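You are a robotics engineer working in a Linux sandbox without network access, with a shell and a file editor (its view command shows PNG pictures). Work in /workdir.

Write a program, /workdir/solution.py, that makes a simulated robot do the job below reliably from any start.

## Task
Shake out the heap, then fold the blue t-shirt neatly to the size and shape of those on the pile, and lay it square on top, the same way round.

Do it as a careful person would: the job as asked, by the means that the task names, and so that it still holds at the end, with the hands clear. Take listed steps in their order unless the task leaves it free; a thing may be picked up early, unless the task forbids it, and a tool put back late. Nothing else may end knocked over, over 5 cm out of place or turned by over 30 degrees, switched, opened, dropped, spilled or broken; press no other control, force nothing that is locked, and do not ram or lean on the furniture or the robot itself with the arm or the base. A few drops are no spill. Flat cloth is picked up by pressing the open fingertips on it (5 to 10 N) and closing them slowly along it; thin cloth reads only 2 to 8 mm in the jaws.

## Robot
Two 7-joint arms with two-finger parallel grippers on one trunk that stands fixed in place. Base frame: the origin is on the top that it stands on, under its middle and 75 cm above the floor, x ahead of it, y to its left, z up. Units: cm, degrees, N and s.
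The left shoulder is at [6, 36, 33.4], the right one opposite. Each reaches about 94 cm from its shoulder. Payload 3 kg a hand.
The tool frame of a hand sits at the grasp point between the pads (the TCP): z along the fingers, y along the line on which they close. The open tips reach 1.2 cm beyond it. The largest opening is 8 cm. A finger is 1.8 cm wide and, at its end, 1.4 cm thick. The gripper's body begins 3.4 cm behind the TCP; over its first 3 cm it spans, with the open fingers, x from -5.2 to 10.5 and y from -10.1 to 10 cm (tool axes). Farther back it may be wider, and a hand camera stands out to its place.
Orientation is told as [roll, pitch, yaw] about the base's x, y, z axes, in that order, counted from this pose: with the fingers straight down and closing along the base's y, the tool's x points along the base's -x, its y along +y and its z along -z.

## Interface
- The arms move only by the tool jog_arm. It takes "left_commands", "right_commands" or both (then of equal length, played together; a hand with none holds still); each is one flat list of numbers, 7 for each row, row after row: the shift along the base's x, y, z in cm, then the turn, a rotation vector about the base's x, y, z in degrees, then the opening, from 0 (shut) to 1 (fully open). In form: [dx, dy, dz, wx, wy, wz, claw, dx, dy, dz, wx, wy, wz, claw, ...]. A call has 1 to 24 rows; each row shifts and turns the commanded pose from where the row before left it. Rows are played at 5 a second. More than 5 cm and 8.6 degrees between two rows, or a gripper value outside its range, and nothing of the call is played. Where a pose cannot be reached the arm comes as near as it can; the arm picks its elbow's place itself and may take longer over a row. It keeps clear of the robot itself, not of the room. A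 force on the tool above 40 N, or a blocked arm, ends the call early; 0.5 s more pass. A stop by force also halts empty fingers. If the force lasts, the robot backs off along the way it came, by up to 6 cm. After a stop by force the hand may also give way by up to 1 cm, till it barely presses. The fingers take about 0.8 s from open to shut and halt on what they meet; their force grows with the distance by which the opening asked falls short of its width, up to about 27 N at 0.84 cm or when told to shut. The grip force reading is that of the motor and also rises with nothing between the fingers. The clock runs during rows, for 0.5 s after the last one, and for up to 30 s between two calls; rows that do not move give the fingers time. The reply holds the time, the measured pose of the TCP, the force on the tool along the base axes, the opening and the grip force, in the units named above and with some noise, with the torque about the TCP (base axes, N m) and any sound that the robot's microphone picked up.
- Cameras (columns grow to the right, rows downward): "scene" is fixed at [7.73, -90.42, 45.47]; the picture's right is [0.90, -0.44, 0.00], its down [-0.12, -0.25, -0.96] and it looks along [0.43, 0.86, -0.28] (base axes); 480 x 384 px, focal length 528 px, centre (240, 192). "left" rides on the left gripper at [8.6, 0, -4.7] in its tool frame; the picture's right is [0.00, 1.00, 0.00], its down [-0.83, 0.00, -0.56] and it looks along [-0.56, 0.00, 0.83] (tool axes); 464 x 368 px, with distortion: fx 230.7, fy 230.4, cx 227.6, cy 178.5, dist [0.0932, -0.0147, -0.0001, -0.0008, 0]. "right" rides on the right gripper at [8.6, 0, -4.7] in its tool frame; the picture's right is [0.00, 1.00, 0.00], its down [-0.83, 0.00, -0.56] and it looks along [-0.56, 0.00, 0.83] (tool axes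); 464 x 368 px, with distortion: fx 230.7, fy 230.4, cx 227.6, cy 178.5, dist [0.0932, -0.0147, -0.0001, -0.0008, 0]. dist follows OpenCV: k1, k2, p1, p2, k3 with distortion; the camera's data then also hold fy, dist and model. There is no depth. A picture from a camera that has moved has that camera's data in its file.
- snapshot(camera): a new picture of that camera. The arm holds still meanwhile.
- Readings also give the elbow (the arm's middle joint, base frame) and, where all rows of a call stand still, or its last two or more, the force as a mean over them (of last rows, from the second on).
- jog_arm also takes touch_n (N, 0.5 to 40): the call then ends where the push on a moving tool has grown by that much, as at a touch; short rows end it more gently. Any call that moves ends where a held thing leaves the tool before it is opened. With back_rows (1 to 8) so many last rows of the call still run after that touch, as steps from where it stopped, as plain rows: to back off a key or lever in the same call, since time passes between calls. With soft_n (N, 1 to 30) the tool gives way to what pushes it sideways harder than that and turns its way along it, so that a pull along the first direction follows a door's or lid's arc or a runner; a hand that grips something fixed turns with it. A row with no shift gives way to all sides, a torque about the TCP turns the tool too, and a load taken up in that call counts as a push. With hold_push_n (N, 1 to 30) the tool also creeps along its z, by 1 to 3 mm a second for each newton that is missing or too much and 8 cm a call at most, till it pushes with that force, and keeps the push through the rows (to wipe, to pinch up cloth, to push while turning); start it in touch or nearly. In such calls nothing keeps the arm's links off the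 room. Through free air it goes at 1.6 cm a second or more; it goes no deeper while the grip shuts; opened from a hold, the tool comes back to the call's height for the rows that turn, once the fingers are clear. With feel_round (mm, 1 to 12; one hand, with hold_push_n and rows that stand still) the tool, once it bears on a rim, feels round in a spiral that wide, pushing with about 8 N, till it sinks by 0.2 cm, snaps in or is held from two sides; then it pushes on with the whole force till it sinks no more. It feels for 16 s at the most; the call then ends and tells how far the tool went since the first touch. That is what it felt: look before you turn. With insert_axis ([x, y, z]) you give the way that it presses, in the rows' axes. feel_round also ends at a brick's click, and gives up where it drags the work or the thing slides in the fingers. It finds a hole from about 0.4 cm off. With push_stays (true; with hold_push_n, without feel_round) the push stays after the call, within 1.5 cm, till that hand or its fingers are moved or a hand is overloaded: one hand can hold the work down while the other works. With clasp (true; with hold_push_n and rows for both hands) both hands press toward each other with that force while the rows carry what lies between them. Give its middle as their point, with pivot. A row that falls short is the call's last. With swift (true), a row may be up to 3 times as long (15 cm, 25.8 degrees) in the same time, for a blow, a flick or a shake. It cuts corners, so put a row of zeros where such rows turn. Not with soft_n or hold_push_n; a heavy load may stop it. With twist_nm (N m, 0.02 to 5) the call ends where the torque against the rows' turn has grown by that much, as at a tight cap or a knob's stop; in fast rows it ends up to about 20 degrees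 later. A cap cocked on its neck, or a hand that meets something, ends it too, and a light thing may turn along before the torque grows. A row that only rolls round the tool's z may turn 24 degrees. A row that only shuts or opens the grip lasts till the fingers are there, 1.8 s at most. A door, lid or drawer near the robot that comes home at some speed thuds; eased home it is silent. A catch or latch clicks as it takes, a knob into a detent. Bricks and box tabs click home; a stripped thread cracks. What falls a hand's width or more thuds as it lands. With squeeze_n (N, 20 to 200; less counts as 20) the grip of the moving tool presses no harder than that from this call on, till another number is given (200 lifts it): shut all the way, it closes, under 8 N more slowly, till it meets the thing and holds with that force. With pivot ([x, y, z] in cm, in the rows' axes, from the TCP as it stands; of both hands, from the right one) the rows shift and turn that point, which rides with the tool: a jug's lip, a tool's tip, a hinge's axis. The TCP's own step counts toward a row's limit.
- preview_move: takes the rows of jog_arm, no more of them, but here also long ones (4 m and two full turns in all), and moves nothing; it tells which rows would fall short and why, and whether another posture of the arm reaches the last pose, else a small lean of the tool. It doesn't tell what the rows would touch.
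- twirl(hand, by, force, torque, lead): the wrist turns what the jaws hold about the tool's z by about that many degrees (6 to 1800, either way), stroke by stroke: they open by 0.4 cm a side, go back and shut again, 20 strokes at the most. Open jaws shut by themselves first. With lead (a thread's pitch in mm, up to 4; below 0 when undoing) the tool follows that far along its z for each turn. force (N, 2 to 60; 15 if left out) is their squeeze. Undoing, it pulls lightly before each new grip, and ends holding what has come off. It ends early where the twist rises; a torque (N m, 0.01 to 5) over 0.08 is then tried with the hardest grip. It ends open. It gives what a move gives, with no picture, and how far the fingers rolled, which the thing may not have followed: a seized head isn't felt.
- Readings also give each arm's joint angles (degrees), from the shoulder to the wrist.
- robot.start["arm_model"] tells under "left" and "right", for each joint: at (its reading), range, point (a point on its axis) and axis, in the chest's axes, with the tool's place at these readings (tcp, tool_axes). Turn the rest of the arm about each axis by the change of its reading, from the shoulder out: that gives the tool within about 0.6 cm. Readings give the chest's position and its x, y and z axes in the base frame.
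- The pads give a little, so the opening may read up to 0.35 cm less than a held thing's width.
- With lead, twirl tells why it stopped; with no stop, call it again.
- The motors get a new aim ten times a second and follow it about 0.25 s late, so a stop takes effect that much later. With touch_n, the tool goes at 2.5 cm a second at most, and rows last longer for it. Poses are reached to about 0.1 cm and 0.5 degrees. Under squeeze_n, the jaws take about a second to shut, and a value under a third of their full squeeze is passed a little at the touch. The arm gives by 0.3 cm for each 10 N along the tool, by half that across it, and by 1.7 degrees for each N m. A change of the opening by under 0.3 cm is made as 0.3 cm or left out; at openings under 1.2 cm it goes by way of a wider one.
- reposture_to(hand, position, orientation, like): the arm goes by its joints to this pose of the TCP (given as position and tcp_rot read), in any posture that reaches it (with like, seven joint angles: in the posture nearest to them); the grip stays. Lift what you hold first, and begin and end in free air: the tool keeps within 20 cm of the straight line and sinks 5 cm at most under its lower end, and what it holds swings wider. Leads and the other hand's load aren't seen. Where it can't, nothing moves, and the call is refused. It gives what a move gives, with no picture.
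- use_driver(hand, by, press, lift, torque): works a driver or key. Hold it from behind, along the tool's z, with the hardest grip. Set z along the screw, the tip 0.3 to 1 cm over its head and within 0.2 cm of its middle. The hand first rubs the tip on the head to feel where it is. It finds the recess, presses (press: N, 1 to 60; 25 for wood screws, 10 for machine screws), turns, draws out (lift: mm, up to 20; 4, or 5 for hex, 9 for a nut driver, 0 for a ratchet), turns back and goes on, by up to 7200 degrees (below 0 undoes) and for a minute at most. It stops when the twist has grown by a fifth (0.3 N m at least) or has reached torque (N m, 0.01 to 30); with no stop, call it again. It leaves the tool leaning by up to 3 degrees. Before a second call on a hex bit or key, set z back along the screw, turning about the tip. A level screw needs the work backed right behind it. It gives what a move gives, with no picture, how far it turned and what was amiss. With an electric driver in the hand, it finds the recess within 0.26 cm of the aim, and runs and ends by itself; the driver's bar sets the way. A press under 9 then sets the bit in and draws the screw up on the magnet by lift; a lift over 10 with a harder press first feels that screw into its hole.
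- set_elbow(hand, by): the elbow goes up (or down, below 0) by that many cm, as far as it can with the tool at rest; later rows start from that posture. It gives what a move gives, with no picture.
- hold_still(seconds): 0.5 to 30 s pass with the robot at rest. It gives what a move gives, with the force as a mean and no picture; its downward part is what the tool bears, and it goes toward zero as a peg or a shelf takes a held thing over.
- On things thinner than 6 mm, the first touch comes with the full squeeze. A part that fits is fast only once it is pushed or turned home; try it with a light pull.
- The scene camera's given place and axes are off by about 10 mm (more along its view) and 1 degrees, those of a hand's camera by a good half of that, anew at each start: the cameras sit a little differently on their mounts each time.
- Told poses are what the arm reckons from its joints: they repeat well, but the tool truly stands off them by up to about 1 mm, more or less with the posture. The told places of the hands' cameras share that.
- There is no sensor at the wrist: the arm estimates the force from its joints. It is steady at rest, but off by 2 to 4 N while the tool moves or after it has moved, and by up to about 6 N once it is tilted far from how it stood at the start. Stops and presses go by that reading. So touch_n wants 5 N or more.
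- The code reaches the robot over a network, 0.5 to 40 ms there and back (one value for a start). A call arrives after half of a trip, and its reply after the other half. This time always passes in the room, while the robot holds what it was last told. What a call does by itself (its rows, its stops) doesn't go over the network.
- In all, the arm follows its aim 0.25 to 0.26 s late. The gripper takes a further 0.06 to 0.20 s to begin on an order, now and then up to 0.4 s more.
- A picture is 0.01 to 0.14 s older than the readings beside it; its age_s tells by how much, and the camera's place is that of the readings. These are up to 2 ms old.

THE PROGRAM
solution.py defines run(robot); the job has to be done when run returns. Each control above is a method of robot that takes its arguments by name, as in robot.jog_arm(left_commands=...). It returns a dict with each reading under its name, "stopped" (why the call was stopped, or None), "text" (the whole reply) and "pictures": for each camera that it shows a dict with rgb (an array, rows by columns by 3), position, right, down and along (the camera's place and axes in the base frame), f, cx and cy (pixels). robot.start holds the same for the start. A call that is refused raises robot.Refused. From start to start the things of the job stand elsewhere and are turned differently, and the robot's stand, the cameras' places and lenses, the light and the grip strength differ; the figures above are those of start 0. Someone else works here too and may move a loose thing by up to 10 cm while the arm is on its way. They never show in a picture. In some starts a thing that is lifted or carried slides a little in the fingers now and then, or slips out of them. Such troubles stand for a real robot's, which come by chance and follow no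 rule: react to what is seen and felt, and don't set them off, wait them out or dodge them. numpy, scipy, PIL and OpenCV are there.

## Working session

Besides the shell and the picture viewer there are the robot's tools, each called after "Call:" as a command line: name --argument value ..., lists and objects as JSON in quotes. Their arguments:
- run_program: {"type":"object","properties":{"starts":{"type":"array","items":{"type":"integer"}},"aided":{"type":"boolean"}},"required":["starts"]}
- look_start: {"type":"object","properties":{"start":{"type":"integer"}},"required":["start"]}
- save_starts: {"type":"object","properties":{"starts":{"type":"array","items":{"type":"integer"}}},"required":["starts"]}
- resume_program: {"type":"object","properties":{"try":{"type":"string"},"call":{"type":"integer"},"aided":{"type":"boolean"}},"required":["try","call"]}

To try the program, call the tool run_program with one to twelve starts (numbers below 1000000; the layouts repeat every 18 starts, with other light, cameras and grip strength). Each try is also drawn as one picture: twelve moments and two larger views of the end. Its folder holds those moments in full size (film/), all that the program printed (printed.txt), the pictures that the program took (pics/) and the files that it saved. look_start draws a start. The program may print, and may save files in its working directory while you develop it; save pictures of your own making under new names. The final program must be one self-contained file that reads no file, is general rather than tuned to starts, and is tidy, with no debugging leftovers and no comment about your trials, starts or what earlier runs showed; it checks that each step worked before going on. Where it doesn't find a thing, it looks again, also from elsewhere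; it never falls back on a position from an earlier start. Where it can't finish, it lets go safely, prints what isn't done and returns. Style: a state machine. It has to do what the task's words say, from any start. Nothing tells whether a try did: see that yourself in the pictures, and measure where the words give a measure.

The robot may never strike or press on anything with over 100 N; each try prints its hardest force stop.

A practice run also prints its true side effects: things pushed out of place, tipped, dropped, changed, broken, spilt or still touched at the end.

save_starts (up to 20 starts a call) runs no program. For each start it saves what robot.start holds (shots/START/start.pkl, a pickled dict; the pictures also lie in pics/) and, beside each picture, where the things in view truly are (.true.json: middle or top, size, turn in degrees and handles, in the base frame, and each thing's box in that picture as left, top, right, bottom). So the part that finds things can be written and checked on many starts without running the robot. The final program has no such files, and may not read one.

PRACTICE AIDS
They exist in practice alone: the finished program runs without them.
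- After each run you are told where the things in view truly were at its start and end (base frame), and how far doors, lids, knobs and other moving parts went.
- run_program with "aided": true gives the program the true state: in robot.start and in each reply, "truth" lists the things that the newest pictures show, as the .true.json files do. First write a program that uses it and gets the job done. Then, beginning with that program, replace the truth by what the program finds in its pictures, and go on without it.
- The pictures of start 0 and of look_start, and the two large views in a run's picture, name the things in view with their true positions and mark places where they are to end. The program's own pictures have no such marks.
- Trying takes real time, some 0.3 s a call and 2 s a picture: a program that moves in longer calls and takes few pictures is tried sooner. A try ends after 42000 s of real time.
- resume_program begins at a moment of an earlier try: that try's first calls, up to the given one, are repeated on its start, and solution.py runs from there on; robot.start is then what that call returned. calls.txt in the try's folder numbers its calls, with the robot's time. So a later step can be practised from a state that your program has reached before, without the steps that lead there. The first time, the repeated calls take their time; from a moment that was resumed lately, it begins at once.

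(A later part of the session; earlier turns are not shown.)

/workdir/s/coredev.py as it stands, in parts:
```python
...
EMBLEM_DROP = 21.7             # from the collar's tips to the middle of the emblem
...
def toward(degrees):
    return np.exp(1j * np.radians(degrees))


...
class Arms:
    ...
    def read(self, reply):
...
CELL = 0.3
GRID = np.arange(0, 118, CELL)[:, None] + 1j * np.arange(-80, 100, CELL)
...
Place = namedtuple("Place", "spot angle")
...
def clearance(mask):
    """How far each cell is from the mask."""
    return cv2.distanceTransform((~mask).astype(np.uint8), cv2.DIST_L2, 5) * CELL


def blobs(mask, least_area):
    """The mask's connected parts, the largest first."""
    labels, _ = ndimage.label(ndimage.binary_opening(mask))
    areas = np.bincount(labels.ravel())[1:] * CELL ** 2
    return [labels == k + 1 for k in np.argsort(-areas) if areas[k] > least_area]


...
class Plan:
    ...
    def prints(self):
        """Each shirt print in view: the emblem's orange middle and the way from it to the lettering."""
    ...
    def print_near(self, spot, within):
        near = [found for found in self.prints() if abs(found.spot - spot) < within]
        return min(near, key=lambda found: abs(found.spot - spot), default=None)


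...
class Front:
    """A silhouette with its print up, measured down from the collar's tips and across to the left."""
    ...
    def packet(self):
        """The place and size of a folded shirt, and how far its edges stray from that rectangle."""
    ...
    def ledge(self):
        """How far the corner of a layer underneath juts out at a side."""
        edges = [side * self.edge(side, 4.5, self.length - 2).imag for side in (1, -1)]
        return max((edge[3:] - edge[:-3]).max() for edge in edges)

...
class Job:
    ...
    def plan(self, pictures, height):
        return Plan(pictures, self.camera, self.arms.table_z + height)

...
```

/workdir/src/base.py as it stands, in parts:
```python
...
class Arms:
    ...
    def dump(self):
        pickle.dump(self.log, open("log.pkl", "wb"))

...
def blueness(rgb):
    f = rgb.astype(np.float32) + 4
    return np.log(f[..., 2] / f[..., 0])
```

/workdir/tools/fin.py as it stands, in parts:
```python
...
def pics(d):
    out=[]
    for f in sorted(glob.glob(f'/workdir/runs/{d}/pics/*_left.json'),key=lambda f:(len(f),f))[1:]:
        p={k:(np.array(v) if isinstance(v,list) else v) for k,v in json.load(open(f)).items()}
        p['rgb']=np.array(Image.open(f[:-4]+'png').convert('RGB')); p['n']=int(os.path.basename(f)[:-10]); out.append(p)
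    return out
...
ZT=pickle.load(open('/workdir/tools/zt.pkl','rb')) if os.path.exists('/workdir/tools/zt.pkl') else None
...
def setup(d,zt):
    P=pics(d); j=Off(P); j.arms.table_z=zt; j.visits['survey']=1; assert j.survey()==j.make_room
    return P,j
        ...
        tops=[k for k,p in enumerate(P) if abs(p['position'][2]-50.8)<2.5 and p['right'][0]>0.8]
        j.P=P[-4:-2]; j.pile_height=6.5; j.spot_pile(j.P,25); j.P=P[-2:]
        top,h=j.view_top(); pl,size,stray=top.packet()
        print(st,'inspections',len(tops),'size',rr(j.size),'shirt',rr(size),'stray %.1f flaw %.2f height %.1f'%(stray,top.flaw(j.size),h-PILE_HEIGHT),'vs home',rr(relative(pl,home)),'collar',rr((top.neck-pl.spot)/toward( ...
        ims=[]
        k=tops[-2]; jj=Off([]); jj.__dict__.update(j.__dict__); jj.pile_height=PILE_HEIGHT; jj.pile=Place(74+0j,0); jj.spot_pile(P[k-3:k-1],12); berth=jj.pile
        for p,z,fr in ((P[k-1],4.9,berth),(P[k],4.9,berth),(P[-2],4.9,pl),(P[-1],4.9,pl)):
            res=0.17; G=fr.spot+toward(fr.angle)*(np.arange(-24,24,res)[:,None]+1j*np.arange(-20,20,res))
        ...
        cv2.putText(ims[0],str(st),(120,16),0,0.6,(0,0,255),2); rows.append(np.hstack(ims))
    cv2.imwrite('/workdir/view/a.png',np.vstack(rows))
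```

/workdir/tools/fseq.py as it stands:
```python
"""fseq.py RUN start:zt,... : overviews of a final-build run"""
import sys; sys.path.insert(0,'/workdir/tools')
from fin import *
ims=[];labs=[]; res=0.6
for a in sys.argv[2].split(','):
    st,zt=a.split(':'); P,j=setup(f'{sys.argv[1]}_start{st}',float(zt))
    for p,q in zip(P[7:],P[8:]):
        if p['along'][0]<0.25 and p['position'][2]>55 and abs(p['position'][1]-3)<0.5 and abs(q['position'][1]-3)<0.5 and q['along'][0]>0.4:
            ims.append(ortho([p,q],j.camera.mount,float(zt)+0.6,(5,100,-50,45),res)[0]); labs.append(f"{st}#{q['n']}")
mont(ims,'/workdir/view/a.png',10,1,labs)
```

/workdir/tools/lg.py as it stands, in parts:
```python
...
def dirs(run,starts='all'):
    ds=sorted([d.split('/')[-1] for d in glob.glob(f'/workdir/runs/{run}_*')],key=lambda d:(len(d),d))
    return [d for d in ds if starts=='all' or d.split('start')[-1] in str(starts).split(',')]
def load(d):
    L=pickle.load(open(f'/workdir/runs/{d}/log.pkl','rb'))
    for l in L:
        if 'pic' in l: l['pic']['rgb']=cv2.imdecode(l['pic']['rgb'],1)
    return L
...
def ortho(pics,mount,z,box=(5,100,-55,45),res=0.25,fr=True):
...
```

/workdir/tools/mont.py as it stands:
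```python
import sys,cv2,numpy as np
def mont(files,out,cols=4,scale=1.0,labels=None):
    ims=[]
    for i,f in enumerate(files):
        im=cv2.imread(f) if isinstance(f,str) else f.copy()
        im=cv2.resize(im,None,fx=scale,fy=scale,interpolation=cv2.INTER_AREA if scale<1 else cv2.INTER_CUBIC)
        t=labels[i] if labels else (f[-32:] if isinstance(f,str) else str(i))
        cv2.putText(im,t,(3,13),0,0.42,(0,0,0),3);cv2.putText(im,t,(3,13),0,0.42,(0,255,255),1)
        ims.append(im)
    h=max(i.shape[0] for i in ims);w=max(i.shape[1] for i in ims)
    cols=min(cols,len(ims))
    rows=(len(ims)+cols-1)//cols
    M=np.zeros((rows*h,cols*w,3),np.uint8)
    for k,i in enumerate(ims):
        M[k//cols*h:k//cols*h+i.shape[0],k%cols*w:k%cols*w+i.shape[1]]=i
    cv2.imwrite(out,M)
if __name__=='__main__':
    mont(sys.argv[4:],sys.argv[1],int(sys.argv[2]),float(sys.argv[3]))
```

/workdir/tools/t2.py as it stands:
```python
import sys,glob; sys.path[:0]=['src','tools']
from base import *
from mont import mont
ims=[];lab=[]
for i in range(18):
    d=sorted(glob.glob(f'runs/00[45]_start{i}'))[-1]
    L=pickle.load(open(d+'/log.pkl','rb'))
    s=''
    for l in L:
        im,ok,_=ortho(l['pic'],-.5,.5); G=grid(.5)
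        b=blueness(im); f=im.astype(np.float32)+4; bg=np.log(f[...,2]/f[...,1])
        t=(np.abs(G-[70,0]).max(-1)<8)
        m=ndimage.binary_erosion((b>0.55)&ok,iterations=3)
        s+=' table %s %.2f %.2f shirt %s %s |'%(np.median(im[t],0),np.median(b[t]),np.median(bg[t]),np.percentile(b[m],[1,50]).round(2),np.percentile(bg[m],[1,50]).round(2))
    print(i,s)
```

```bash
cd /tmp; cat > v.py <<'E'
import sys; sys.path.insert(0,'/workdir/tools')
from fin import *
import coredev
ims=[]
for x in open('/tmp/z41').read().strip().split(','):
    st,zt=x.split(':'); keep=[]; F=Front
    coredev.Front=lambda m,p:(keep.append(F(m,p)),keep[-1])[1]
    P,j=setup(f'041_start{st}',float(zt)); coredev.Front=F; f=keep[-1]
    pl=j.plan([P[5]],3.9); print(st,rr(j.size),rr(j.home),rr(j.camera,2),'blueness %.2f'%np.median(pl.blueness[f.mask]))
    if st in('201','187'):
        h=j.home.spot; row=[]
        for p in P[2:7]:
            im,px=ortho([p],j.camera.mount,float(zt)+3.9,(round(h.real)-25,round(h.real)+25,round(h.imag)-22,round(h.imag)+22),0.2)
            for m,col in ((j.plan([p],3.9).cloth,(0,255,255)),(f.mask,(0,0,255))):
                for s in GRID[m&~ndimage.binary_erosion(m)][::2]: cv2.circle(im,px(s),0,col,-1)
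            row.append(im)
        ims.append(np.hstack(row))
cv2.imwrite('/workdir/view/a.png',np.vstack(ims))
E
python3 v.py
```

```text
186 (37.4, 28.8) [(72.3, 30.8), -26.4] [[-0.07, 0.41, 0.11, -0.42, 0.35, 0.06], [0.14, 0.06, 5.27]] blueness 0.71
187 (36.7, 27.9) [(61.6, 59.2), -4.1] [[-0.09, -0.06, -0.14, 0.07, 0.27, 0.07], [0.06, 0.04, 5.26]] blueness 0.72
189 (37.3, 28.6) [(79.8, 26.0), -29.4] [[0.12, 0.03, -0.39, -0.27, 0.3, -0.43], [0.04, 0.01, 5.31]] blueness 0.70
192 (37.1, 28.4) [(82.9, 37.3), -4.0] [[0.23, 0.39, -0.45, -0.52, 0.07, 0.57], [0.07, 0.04, 5.16]] blueness 0.74
194 (37.0, 28.5) [(63.4, 56.4), 12.1] [[-0.13, 0.02, -0.79, -0.32, 0.89, -0.02], [0.07, 0.03, 5.13]] blueness 0.71
196 (37.5, 29.0) [(51.9, 58.1), -3.5] [[-0.27, 0.74, -0.03, -0.36, 0.11, 0.11], [0.1, 0.04, 5.3]] blueness 0.72
198 (37.1, 28.0) [(56.4, 55.8), -5.2] [[-0.11, 0.45, -0.13, -0.13, 0.48, 0.2], [0.12, 0.05, 5.29]] blueness 0.71
199 (37.1, 28.6) [(53.6, 66.1), 6.1] [[0.27, 0.47, -0.12, -0.29, 0.52, 0.26], [0.14, 0.06, 5.16]] blueness 0.76
200 (37.5, 28.6) [(59.8, 33.5), 52.1] [[0.54, 0.83, 0.01, -0.41, 0.24, -0.02], [0.0, -0.02, 5.28]] blueness 0.67
201 (36.8, 26.8) [(52.1, 53.2), 12.4] [[-0.34, 0.19, -0.22, 0.08, 0.43, 0.35], [-0.04, -0.02, 5.3]] blueness 0.69
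209 (37.5, 28.9) [(77.2, 22.9), 4.9] [[0.51, 0.32, 0.13, -0.58, -0.15, 0.57], [0.16, 0.06, 5.3]] blueness 0.73
215 (37.3, 29.1) [(79.7, 50.8), -13.8] [[-0.24, 0.53, 0.18, -0.39, -0.03, -0.14], [0.07, 0.02, 5.36]] blueness 0.69
```

View /workdir/view/a.png

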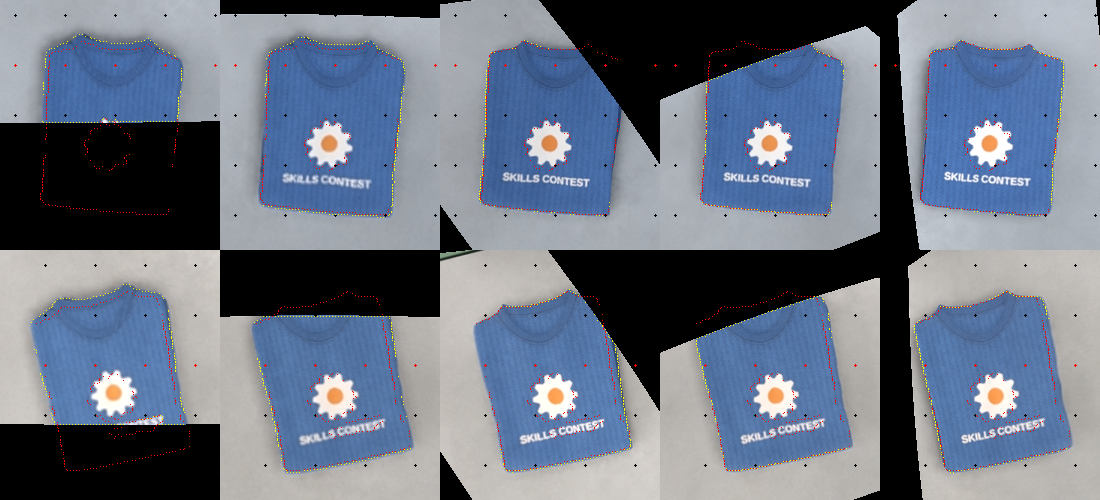

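```bash
cd /tmp; cat > v.py <<'E'
import sys; sys.path.insert(0,'/workdir/tools')
from fin import *
from multiprocessing import Pool
def one(a):
    d,zt=a
    try: P,j=setup(d,zt)
    except Exception as x: return None
    plans=[j.plan([p],3.9) for p in P[4:7]+P[:4]]; em=j.home.spot+toward(j.home.angle)*j.pile_print.spot; found=Place(em,j.home.angle); out=[]
    for sel in (plans,plans[:3],plans[:3]+plans[5:],[p for p in plans if p.print_near(em,6)]):
        top=np.all([p.cloth|~p.seen for p in sel],axis=0)&(np.abs(GRID-em)<30)
        if sel is not plans: top&=np.any([p.cloth for p in plans],axis=0)
        f=Front(blobs(top,700)[0],found); out.append(complex(EMBLEM_DROP+f.length-f.emblem.real,f.packet()[1].imag))
    return out
A=[(f'{r}_start{x.split(":")[0]}',float(x.split(':')[1])) for r,f in(('040','z40'),('041','z41')) for x in open(f).read().strip().split(',')]
A+=[(d,ZT[int(d[9:])]) for r in '029 031 032 034 039'.split() for d in dirs(r)]
pickle.dump(A,open('/workdir/tools/allruns.pkl','wb'))
R=Pool(4).map(one,A); print([a for a,r in zip(A,R) if not r]); R=np.array([r for r in R if r]); print(len(R))
for k in range(4): print([np.round([f(v) for f in (np.mean,np.std,np.min,np.max)],2) for v in (R[:,k].real,R[:,k].imag)])
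P=pics('041_start201'); Q=pics('041_start189')
cv2.imwrite('/workdir/view/a.png',np.vstack([np.hstack([p['rgb'][:240,:,::-1] for p in ps]) for ps in (P[:2]+Q[-7:-6],Q[-6:-3],Q[-3:])]))
print([(q['n'],q['position']) for q in Q[-10:]])
E
python3 v.py
```

```text
[]
60
[array([35.83,  0.22, 35.13, 36.21]), array([27.02,  0.38, 25.19, 27.64])]
[array([35.84,  0.23, 35.13, 36.21]), array([27.1 ,  0.32, 26.21, 27.68])]
[array([35.83,  0.22, 35.13, 36.21]), array([27.06,  0.32, 26.16, 27.63])]
[array([35.83,  0.22, 35.13, 36.21]), array([27.08,  0.3 , 26.21, 27.63])]
[(458, array([53.32,  0.48, 52.85])), (461, array([75.17, 20.09, 50.32])), (471, array([33.16,  9.26, 66.89])), (474, array([38.17,  9.31, 62.34])), (483, array([33.2 , 25.76, 66.93])), (487, array([38.11, 25.7 , 62.29])), (490, array([33.04, 13.67, 66.81])), (493, array([38.26, 13.74, 62.46])), (496, array([33.  , 37.6 , 66.84])), (499, array([38.1 , 37.6 , 62.31]))]
```

View /workdir/view/a.png

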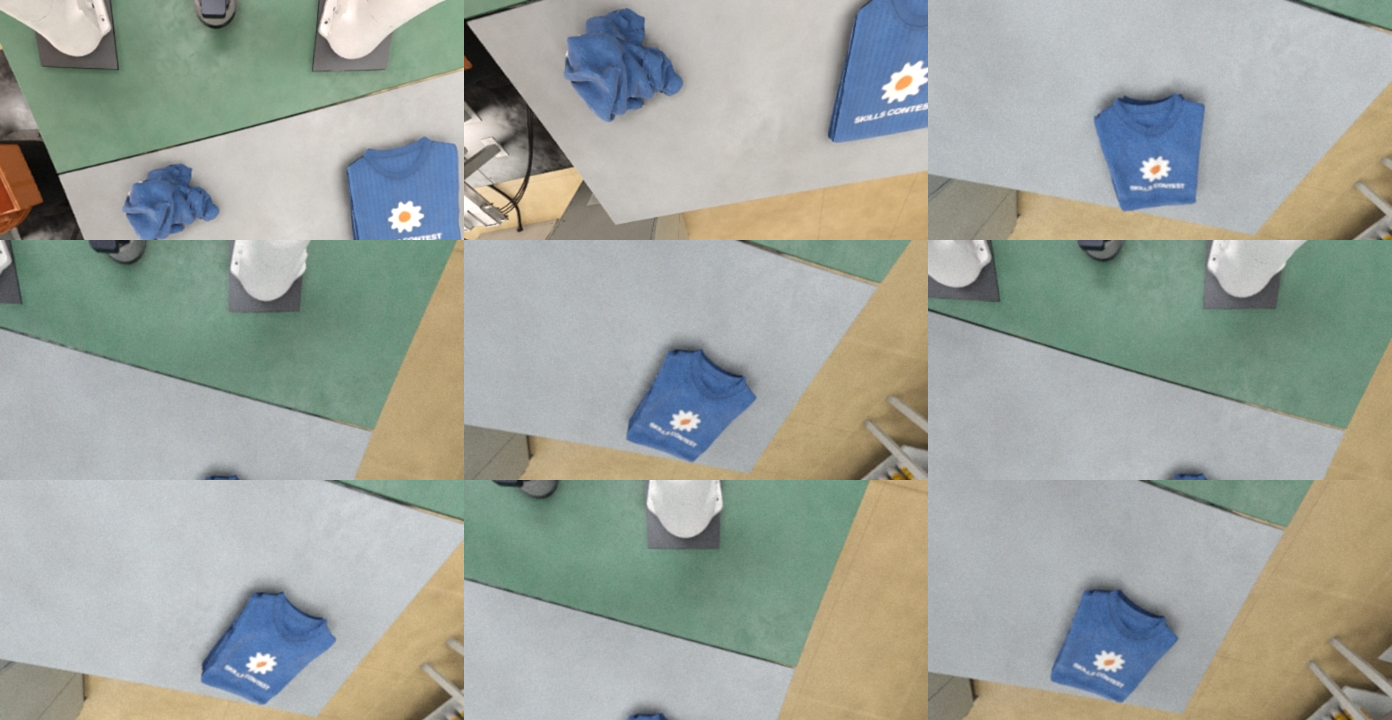

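```bash
cd /tmp; cat > v.py <<'E'
import sys; sys.path.insert(0,'/workdir/tools')
from fin import *
from multiprocessing import Pool
def stats(pl):
    inside=clearance(~pl.cloth)>1
    o=[]
    for th in (-0.4,-0.3,-0.2):
        b=blobs(inside&(pl.blueness<th),0); o.append([round(x.sum()*CELL**2,1) for x in b[:3]])
    return o,len(pl.prints())
P,j=setup('041_start189',-0.1)
for k in (-8,-6,-4,-2):
    pl=j.plan([P[k],P[k+1]],7); print(P[k+1]['n'],stats(pl))
    inside=clearance(~pl.cloth)>1; em=GRID[blobs(inside&(pl.blueness<-0.4),0)[0]].mean()
    ring = inside & (np.abs(np.abs(GRID - em) - 9.5) < 3.3); print('  letters',[round(np.count_nonzero(ring&(pl.blueness<t*np.median(pl.blueness[ring])))*CELL**2,1) for t in (0.7,0.75,0.8)])
def one(a):
    P,j=setup(*a); pl=j.plan(P[-4:-2],7); inside=clearance(~pl.cloth)>1
    b=blobs(inside&(pl.blueness<-0.4),0)
    if not b: return a[0],None
    em=GRID[b[0]].mean(); ring = inside & (np.abs(np.abs(GRID - em) - 9.5) < 3.3)
    return a[0][9:],rr(em),stats(pl),[round(np.count_nonzero(ring&(pl.blueness<t*np.median(pl.blueness[ring])))*CELL**2,1) for t in (0.7,0.75,0.8)]
for r in Pool(4).map(one,pickle.load(open('/workdir/tools/allruns.pkl','rb'))[:24]): print(str(r).replace('np.float64',''))
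E
python3 v.py | sed 's/np.float64//g; s/[()]//g'
```

```text
474 [[6.4], [7.9], [10.4]], 1
  letters [42.1, 44.9, 49.0]
487 [[4.5], [5.9], [8.5]], 0
  letters [41.2, 43.7, 47.7]
493 [[3.4], [4.7], [7.0]], 0
  letters [41.6, 44.6, 54.0]
499 [[5.1], [6.8], [9.2]], 1
  letters [41.3, 44.1, 48.2]
'180', 60.5, 55.3, [[7.5], [8.5], [10.6]], 1, [35.6, 37.7, 39.8]
'181', 57.3, 66.0, [[7.5], [8.9], [11.1]], 1, [40.2, 42.5, 46.5]
'182', 60.3, 35.4, [[9.0], [10.0], [12.2]], 1, [36.2, 37.8, 39.8]
'183', 56.3, 54.4, [[7.4], [8.3], [10.2]], 1, [39.6, 41.6, 43.7]
'184', 59.2, 54.2, [[7.4], [9.1], [11.7]], 1, [38.4, 40.8, 43.4]
'185', 69.5, 59.9, [[7.3], [8.7], [11.6]], 1, [42.8, 45.1, 49.4]
'188', 72.1, 44.7, [[7.4], [9.3], [11.3]], 1, [46.4, 49.1, 55.0]
'190', 74.0, 46.7, [[7.1], [8.5], [11.1]], 1, [45.3, 47.5, 50.0]
'191', 78.4, 24.4, [[6.8], [8.8], [11.2]], 1, [44.8, 52.2, 61.1]
'193', 71.6, 62.4, [[7.5], [9.1], [11.2]], 1, [52.5, 63.4, 74.8]
'195', 75.4, 40.8, [[7.3], [8.3], [11.0]], 1, [41.2, 44.4, 48.7]
'197', 82.8, 50.7, [[5.0], [6.9], [9.0]], 1, [44.7, 48.4, 53.0]
'186', 75.6, 28.6, [[6.6], [8.3], [11.4]], 1, [43.8, 47.0, 50.8]
'187', 65.8, 59.9, [[7.8], [9.1], [11.2]], 1, [41.2, 44.3, 47.8]
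'189', 83.3, 24.0, [[3.4], [4.7], [7.0]], 0, [41.6, 44.6, 54.0]
'192', 86.3, 38.1, [[8.2], [10.6], [14.2]], 1, [61.5, 72.1, 84.6]
'194', 68.0, 57.4, [[8.4], [9.5], [11.6]], 1, [39.2, 42.3, 45.4]
'196', 56.7, 58.3, [[8.6], [9.6], [12.1]], 1, [36.5, 39.1, 40.8]
'198', 60.3, 54.9, [[8.6], [10.1], [11.9]], 1, [36.2, 38.0, 40.9]
'199', 57.6, 66.6, [[8.0], [10.0], [12.3]], 1, [39.3, 41.8, 43.6]
'200', 61.5, 35.5, [[7.0], [8.3], [9.4]], 1, [36.0, 38.8, 43.4]
'201', 54.7, 49.9, [[6.6], [7.4], [8.8]], 1, [13.3, 14.2, 15.1]
'209', 81.1, 23.1, [[7.2], [10.1], [13.9]], 1, [45.3, 48.4, 53.1]
'215', 82.9, 49.9, [[7.0], [8.6], [10.9]], 1, [45.4, 49.1, 52.4]
```

```bash
cd /workdir; for s in 198 215; do ls runs/041_start$s | tr '\n' ' '; grep -n -i "stop\|force" runs/041_start$s/calls.txt | head; done; grep -h "STOP" runs/03[1-9]*/notes.txt | grep -i "force" | grep -v "T dt" | sed 's/ re=[0-9]*//; s/; the comm.*//' | cut -c1-300 | tail; grep -n "def pinch\b" -A3 s/1_arms.py | head -3; cd /tmp; python3 /workdir/tools/fseq.py 041 215:-0.5,198:-0.2
```

```text
calls.txt film film.png pics printed.txt solution.py calls.txt film film.png pics printed.txt solution.py   #139 jog n=9H dt=8.4 t=250 l[23.6,12.9,0.8][2,10,-40] F=[-4,2,11] o=0.61 q=[46,17,4,165,-8,9,18] r[78.8,-32.9,0.5][0,0,141] F=[0,0,0] o=0.36 q=[14,60,-14,77,18,46,-147] STOP stopped in row 9 (left hand): the force on the tool passed its limit at 51 N (the readings are from after the 
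  #243 jog n=8 dt=2.0 t=418 r[74.1,1.5,1.1][0,-22,89] F=[-2,-2,0] o=7.97 q=[17,65,14,70,13,37,-77] STOP stopped in row 8 (right hand): the force on the tool passed its limit at 40 N (the readings are from after the
  #187 jog n=7 dt=2.0 t=341 l[80.5,19.2,2.0][-1,-22,-89] F=[0,1,-2] o=8.00 q=[8,64,0,66,28,51,-99] STOP stopped in row 7 (left hand): the force on the tool passed its limit at 40 N (the readings are from after the 
  #239 jog n=8 dt=1.6 t=401 l[72.2,4.5,1.8][0,-22,-88] F=[0,2,-1] o=8.00 q=[26,56,-5,82,40,39,-95] STOP stopped in row 6 (left hand): the force on the tool passed its limit at 40 N (the readings are from after the 
  #269 jog n=8 dt=1.5 t=443 r[71.3,3.6,1.9][0,-22,112] F=[-2,0,1] o=7.96 q=[17,66,16,66,10,49,-95] STOP stopped in row 5 (right hand): the force on the tool passed its limit at 40 N (the readings are from after the
  #27 jog n=8 dt=1.2 t=31 l[73.6,19.6,2.1][0,22,-110] F=[0,0,-2] o=8.00 q=[16,52,2,88,-34,44,-67] STOP stopped in row 4 (left hand): the force on the tool passed its limit at 40 N (the readings are from after the 
  #183 jog n=12 dt=2.4 t=294 l[75.0,27.7,2.4][0,-22,-95] F=[0,0,0] o=8.00 q=[-8,53,14,88,17,43,-107] STOP stopped in row 10 (left hand): the force on the tool passed its limit at 40 N (the readings are from after the
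  #36 jog n=6 dt=1.6 t=45 l[72.8,27.0,2.1][0,22,-106] F=[0,0,-1] o=8.00 q=[11,48,0,95,-34,41,-68] STOP stopped in row 6 (left hand): the force on the tool passed its limit at 40 N (the readings are from after the 
  #252 jog n=10 dt=1.8 t=441 l[77.0,32.3,2.0][0,-22,-87] F=[-1,0,-2] o=8.00 q=[-5,54,5,83,26,45,-108] STOP stopped in row 7 (left hand): the force on the tool passed its limit at 40 N (the readings are from after the 
  #75 jog n=9H dt=5.8 t=126 l[68.6,6.3,1.4][0,0,-122] F=[1,-1,1] o=0.36 q=[1,57,29,88,-36,45,-77] r[39.8,-39.0,1.4][0,0,58] F=[0,0,4] o=0.40 q=[-7,19,0,163,-8,-1,-57] STOP stopped in row 9 (right hand): the force on the tool passed its limit at 46 N (the readings are from after the
274:    def pinch(self, grips, opening=4.0, thickness=0.8):
275-        """Presses the open fingertips on the cloth and closes them. grips: (spot, yaw) by hand.
276-
```

View /workdir/view/a.png

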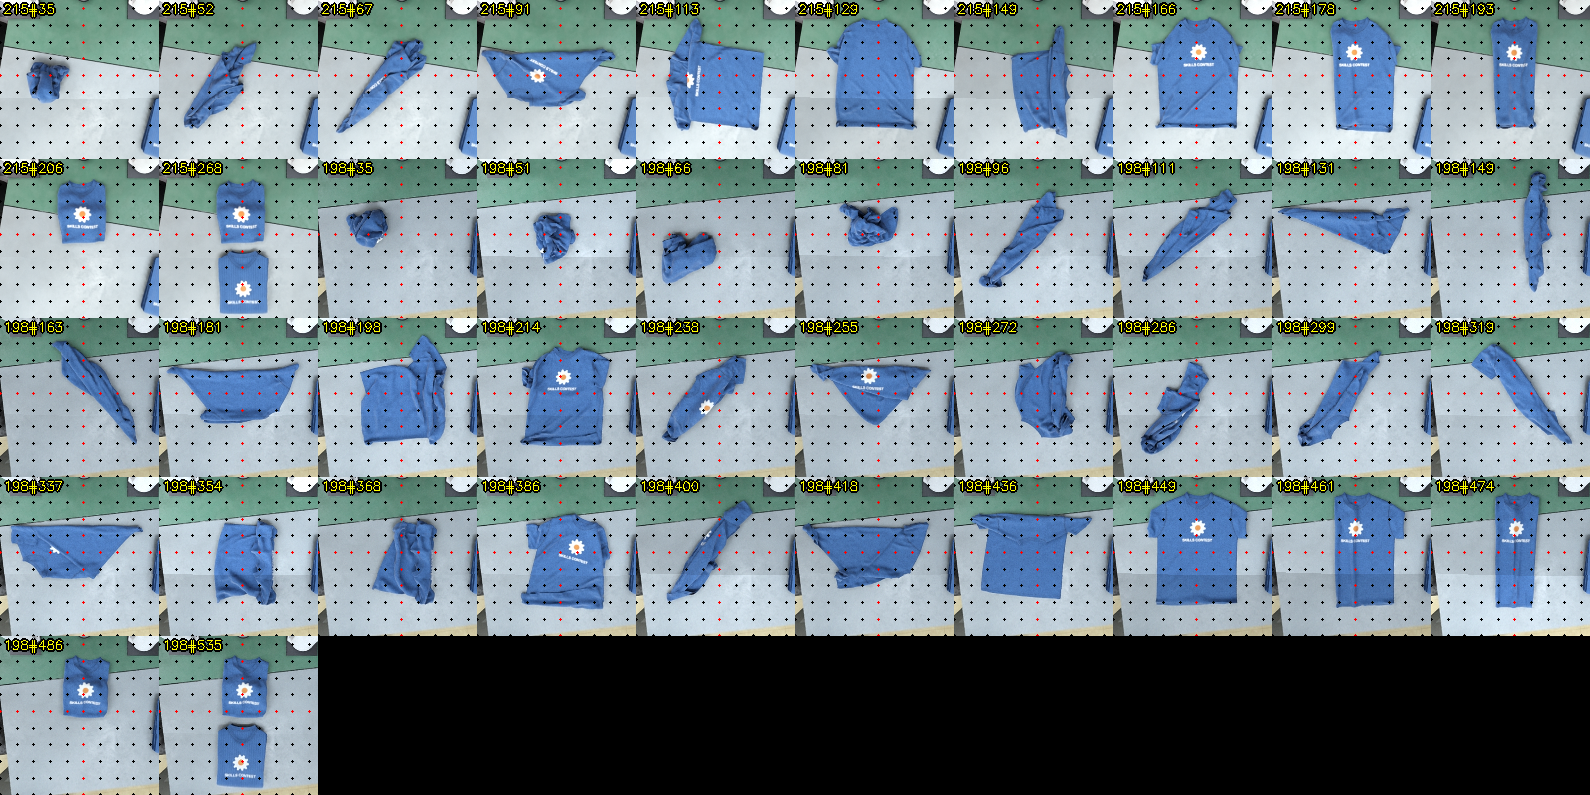

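```bash
cd /tmp; cat > v.py <<'E'
import sys,pickle,glob,os
R=pickle.load(open('/tmp/bulge.pkl','rb'))
for r in R:
    if r[0]=='041' and r[3]==1:
        d=f'/workdir/runs/041_start{r[1]}'; ns=sorted(int(os.path.basename(f)[:-10]) for f in glob.glob(d+'/pics/*_left.json'))[1:]
        C=[l.split() for l in open(d+'/calls.txt') if l[0].isdigit()]; sn=[i for i,c in enumerate(C) if c[3]=='snapshot']; k=ns.index(r[2])
        print(r[1],r[2],' '.join('%s:%.1f'%(' '.join(C[i][3:])[:3]+' '.join(C[i][4:]),float(C[i][1])-float(C[i-1][1])) for i in range(sn[k-2]+1,sn[k-1]-1)))
E
python3 v.py; cat /workdir/s/t3.py /workdir/s/spy.py /workdir/s/t2.py
```

```text
186 170 jog:2.8 rep:4.8 jog:1.8 jog:7.9 jog:3.9 jog:2.7 jog:2.7 rep:2.8
187 136 jog:2.4 rep:4.9 jog:1.7 jog:8.4 jog:3.9 jog:1.6 jog:2.7 rep:2.8
187 435 jog:3.5 rep:4.7 jog:1.8 jog:7.7 jog:3.9 jog:3.3 jog:2.5 rep:2.7
187 736 jog:3.4 rep:4.8 jog:2.5 jog:7.9 jog:3.9 jog:1.8 jog:2.7 rep:2.7
189 396 jog:2.9 rep:4.8 jog:1.8 jog:7.7 jog:3.9 jog:2.7 jog:2.5 rep:2.7
192 317 jog:3.5 jog:1.7 jog:7.7 jog:4.2 jog:0.7 jog:2.2 jog:3.1
194 153 jog:2.6 jog:1.7 jog:7.7 jog:4.3 jog:1.5 jog:3.1
196 231 jog:2.8 jog:1.7 jog:7.7 jog:4.6 jog:0.9 jog:1.7 jog:3.4
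198 474 jog:2.7 rep:4.8 jog:1.7 jog:12.5 jog:4.0 jog:2.3 jog:2.7 rep:2.8
199 319 jog:3.9 jog:2.5 jog:3.5 jog:4.5 jog:0.7 jog:1.9 jog:3.3
200 193 jog:2.6 jog:1.7 jog:7.7 jog:4.3 jog:0.7 jog:1.5 jog:3.3
201 182 jog:2.9 rep:4.8 jog:1.7 jog:3.5 jog:3.9 jog:2.6 jog:2.8 rep:2.6
201 319 jog:2.8 jog:1.7 jog:7.9 jog:4.6 jog:1.9 jog:3.2
201 471 jog:2.6 rep:4.9 jog:2.4 jog:7.8 jog:3.9 jog:3.0 jog:2.8 rep:2.7
201 669 jog:3.6 rep:4.9 jog:1.7 jog:7.9 jog:4.2 jog:1.7 jog:2.7 rep:2.8
201 755 jog:3.2 jog:2.5 jog:7.5 jog:4.0 jog:2.6 jog:2.7
209 383 jog:4.2 rep:4.9 jog:1.7 jog:7.6 jog:3.9 jog:1.6 jog:2.7 rep:2.8
215 193 jog:2.9 rep:4.9 jog:1.7 jog:7.4 jog:3.9 jog:1.7 jog:2.7 rep:2.7
def main(job):
    spy(job,1.5)
    p=Job.pat
    def pat(job):
        job.view_top(); return p(job)
    Job.pat=pat
    job.stop=lambda j,n: n in("shake","spread","turn_over","take_off","return_pile")
    job.go(job.assess)
def spy(job,relax=1.0):
    fl=Front.flaw
    def flaw(s,w):
        v=fl(s,w); _note("FLAW",_r(v,2),_r(s.packet()),"emblem",_r(s.emblem),"tips",_r(abs(s.tips[0]-s.tips[1]))); return v/relax
    Front.flaw=flaw
    vt=Job.view_top
    def view_top(job):
        job.picture(job.pile.spot-toward(job.pile.angle)*(20-14j),22,job.pile.angle-35)
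        top,h=vt(job); _note("HEIGHT",h and _r(h-PILE_HEIGHT),"over",top and _r(top.overhang(job.pile,job.size),2))
        return top,h
    Job.view_top=view_top
def main(job):
    spy(job,1.0)
    job.stop=lambda j,n:j.robot.t>900 and n in("shake","spread","turn_over") or j.robot.t>1300 or j.visits["recover"]>=12
    job.work()
```

```bash
cd /tmp; python3 - <<'E'
s=open('/workdir/tools/fin.py').read()
s=s.replace("        j.P=P[-4:-2];","        P=P[:tops[-1]+1]; tops=tops if len(tops)>1 else tops*2; j.pile=j.pile if tops[0]!=tops[-1] else Place(75+0j,0)\n        j.P=P[-4:-2];")
s=s.replace("((P[k-1],4.9,berth),(P[k],4.9,berth),(P[-2],4.9,pl),(P[-1],4.9,pl))","((P[k-1],4.9,berth),(P[-1],4.9,pl))")
s=s.replace("np.vstack(rows))","np.vstack([np.hstack((rows+[0*rows[0]]*2)[k:k+3]) for k in range(0,len(rows),3)]))")
s=s.replace("'stray %.1f flaw %.2f height %.1f'%(stray,","'stray %.1f ledge %.1f flaw %.2f height %.1f'%(stray,top.ledge(),")
open('/workdir/tools/fin.py','w').write(s)
E
python3 /workdir/tools/fin.py 041 $(sed 's/201:-0.6,//' z41)
```

```text
186 inspections 2 size (37.4, 28.8) shirt (37.9, 27.8) stray 1.2 ledge 0.3 flaw 0.80 height 3.3 vs home [(1.5, -0.4), -3.1] collar (-19.0, -0.2)
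187 inspections 2 size (36.7, 27.9) shirt (36.4, 27.3) stray 1.0 ledge 0.9 flaw 0.72 height 3.2 vs home [(1.0, 0.9), -1.6] collar (-18.2, -0.4)
189 inspections 2 size (37.3, 28.6) shirt (37.3, 27.6) stray 0.8 ledge 0.3 flaw 0.51 height 3.3 vs home [(9.4, -23.1), 31.6] collar (-18.7, 0.2)
192 inspections 2 size (37.1, 28.4) shirt (37.3, 28.5) stray 1.2 ledge 0.6 flaw 0.78 height 3.9 vs home [(0.3, -0.5), 2.2] collar (-18.7, -0.6)
194 inspections 2 size (37.0, 28.5) shirt (35.8, 27.3) stray 0.9 ledge 0.3 flaw 0.70 height 3.4 vs home [(0.9, 0.4), -0.1] collar (-17.9, -0.3)
196 inspections 2 size (37.5, 29.0) shirt (37.0, 28.8) stray 1.2 ledge 0.3 flaw 0.79 height 2.7 vs home [(1.6, -0.4), 1.3] collar (-18.5, 0.7)
198 inspections 2 size (37.1, 28.0) shirt (36.4, 27.2) stray 0.9 ledge 0.9 flaw 0.72 height 3.2 vs home [(1.3, -0.5), 3.9] collar (-18.2, -0.2)
199 inspections 2 size (37.1, 28.6) shirt (37.3, 27.5) stray 0.8 ledge 0.3 flaw 0.51 height 3.4 vs home [(1.3, 0.0), -2.3] collar (-18.7, 0.2)
200 inspections 2 size (37.5, 28.6) shirt (37.9, 27.4) stray 1.0 ledge 0.6 flaw 0.80 height 3.9 vs home [(0.2, -0.6), 2.1] collar (-19.0, 0.6)
209 inspections 2 size (37.5, 28.9) shirt (37.9, 28.2) stray 1.1 ledge 0.3 flaw 0.73 height 3.7 vs home [(1.2, -0.5), -6.0] collar (-19.0, 0.6)
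215 inspections 2 size (37.3, 29.1) shirt (38.2, 28.2) stray 1.3 ledge 1.2 flaw 0.96 height 4.4 vs home [(0.8, -0.9), 2.1] collar (-19.1, 0.9)
```

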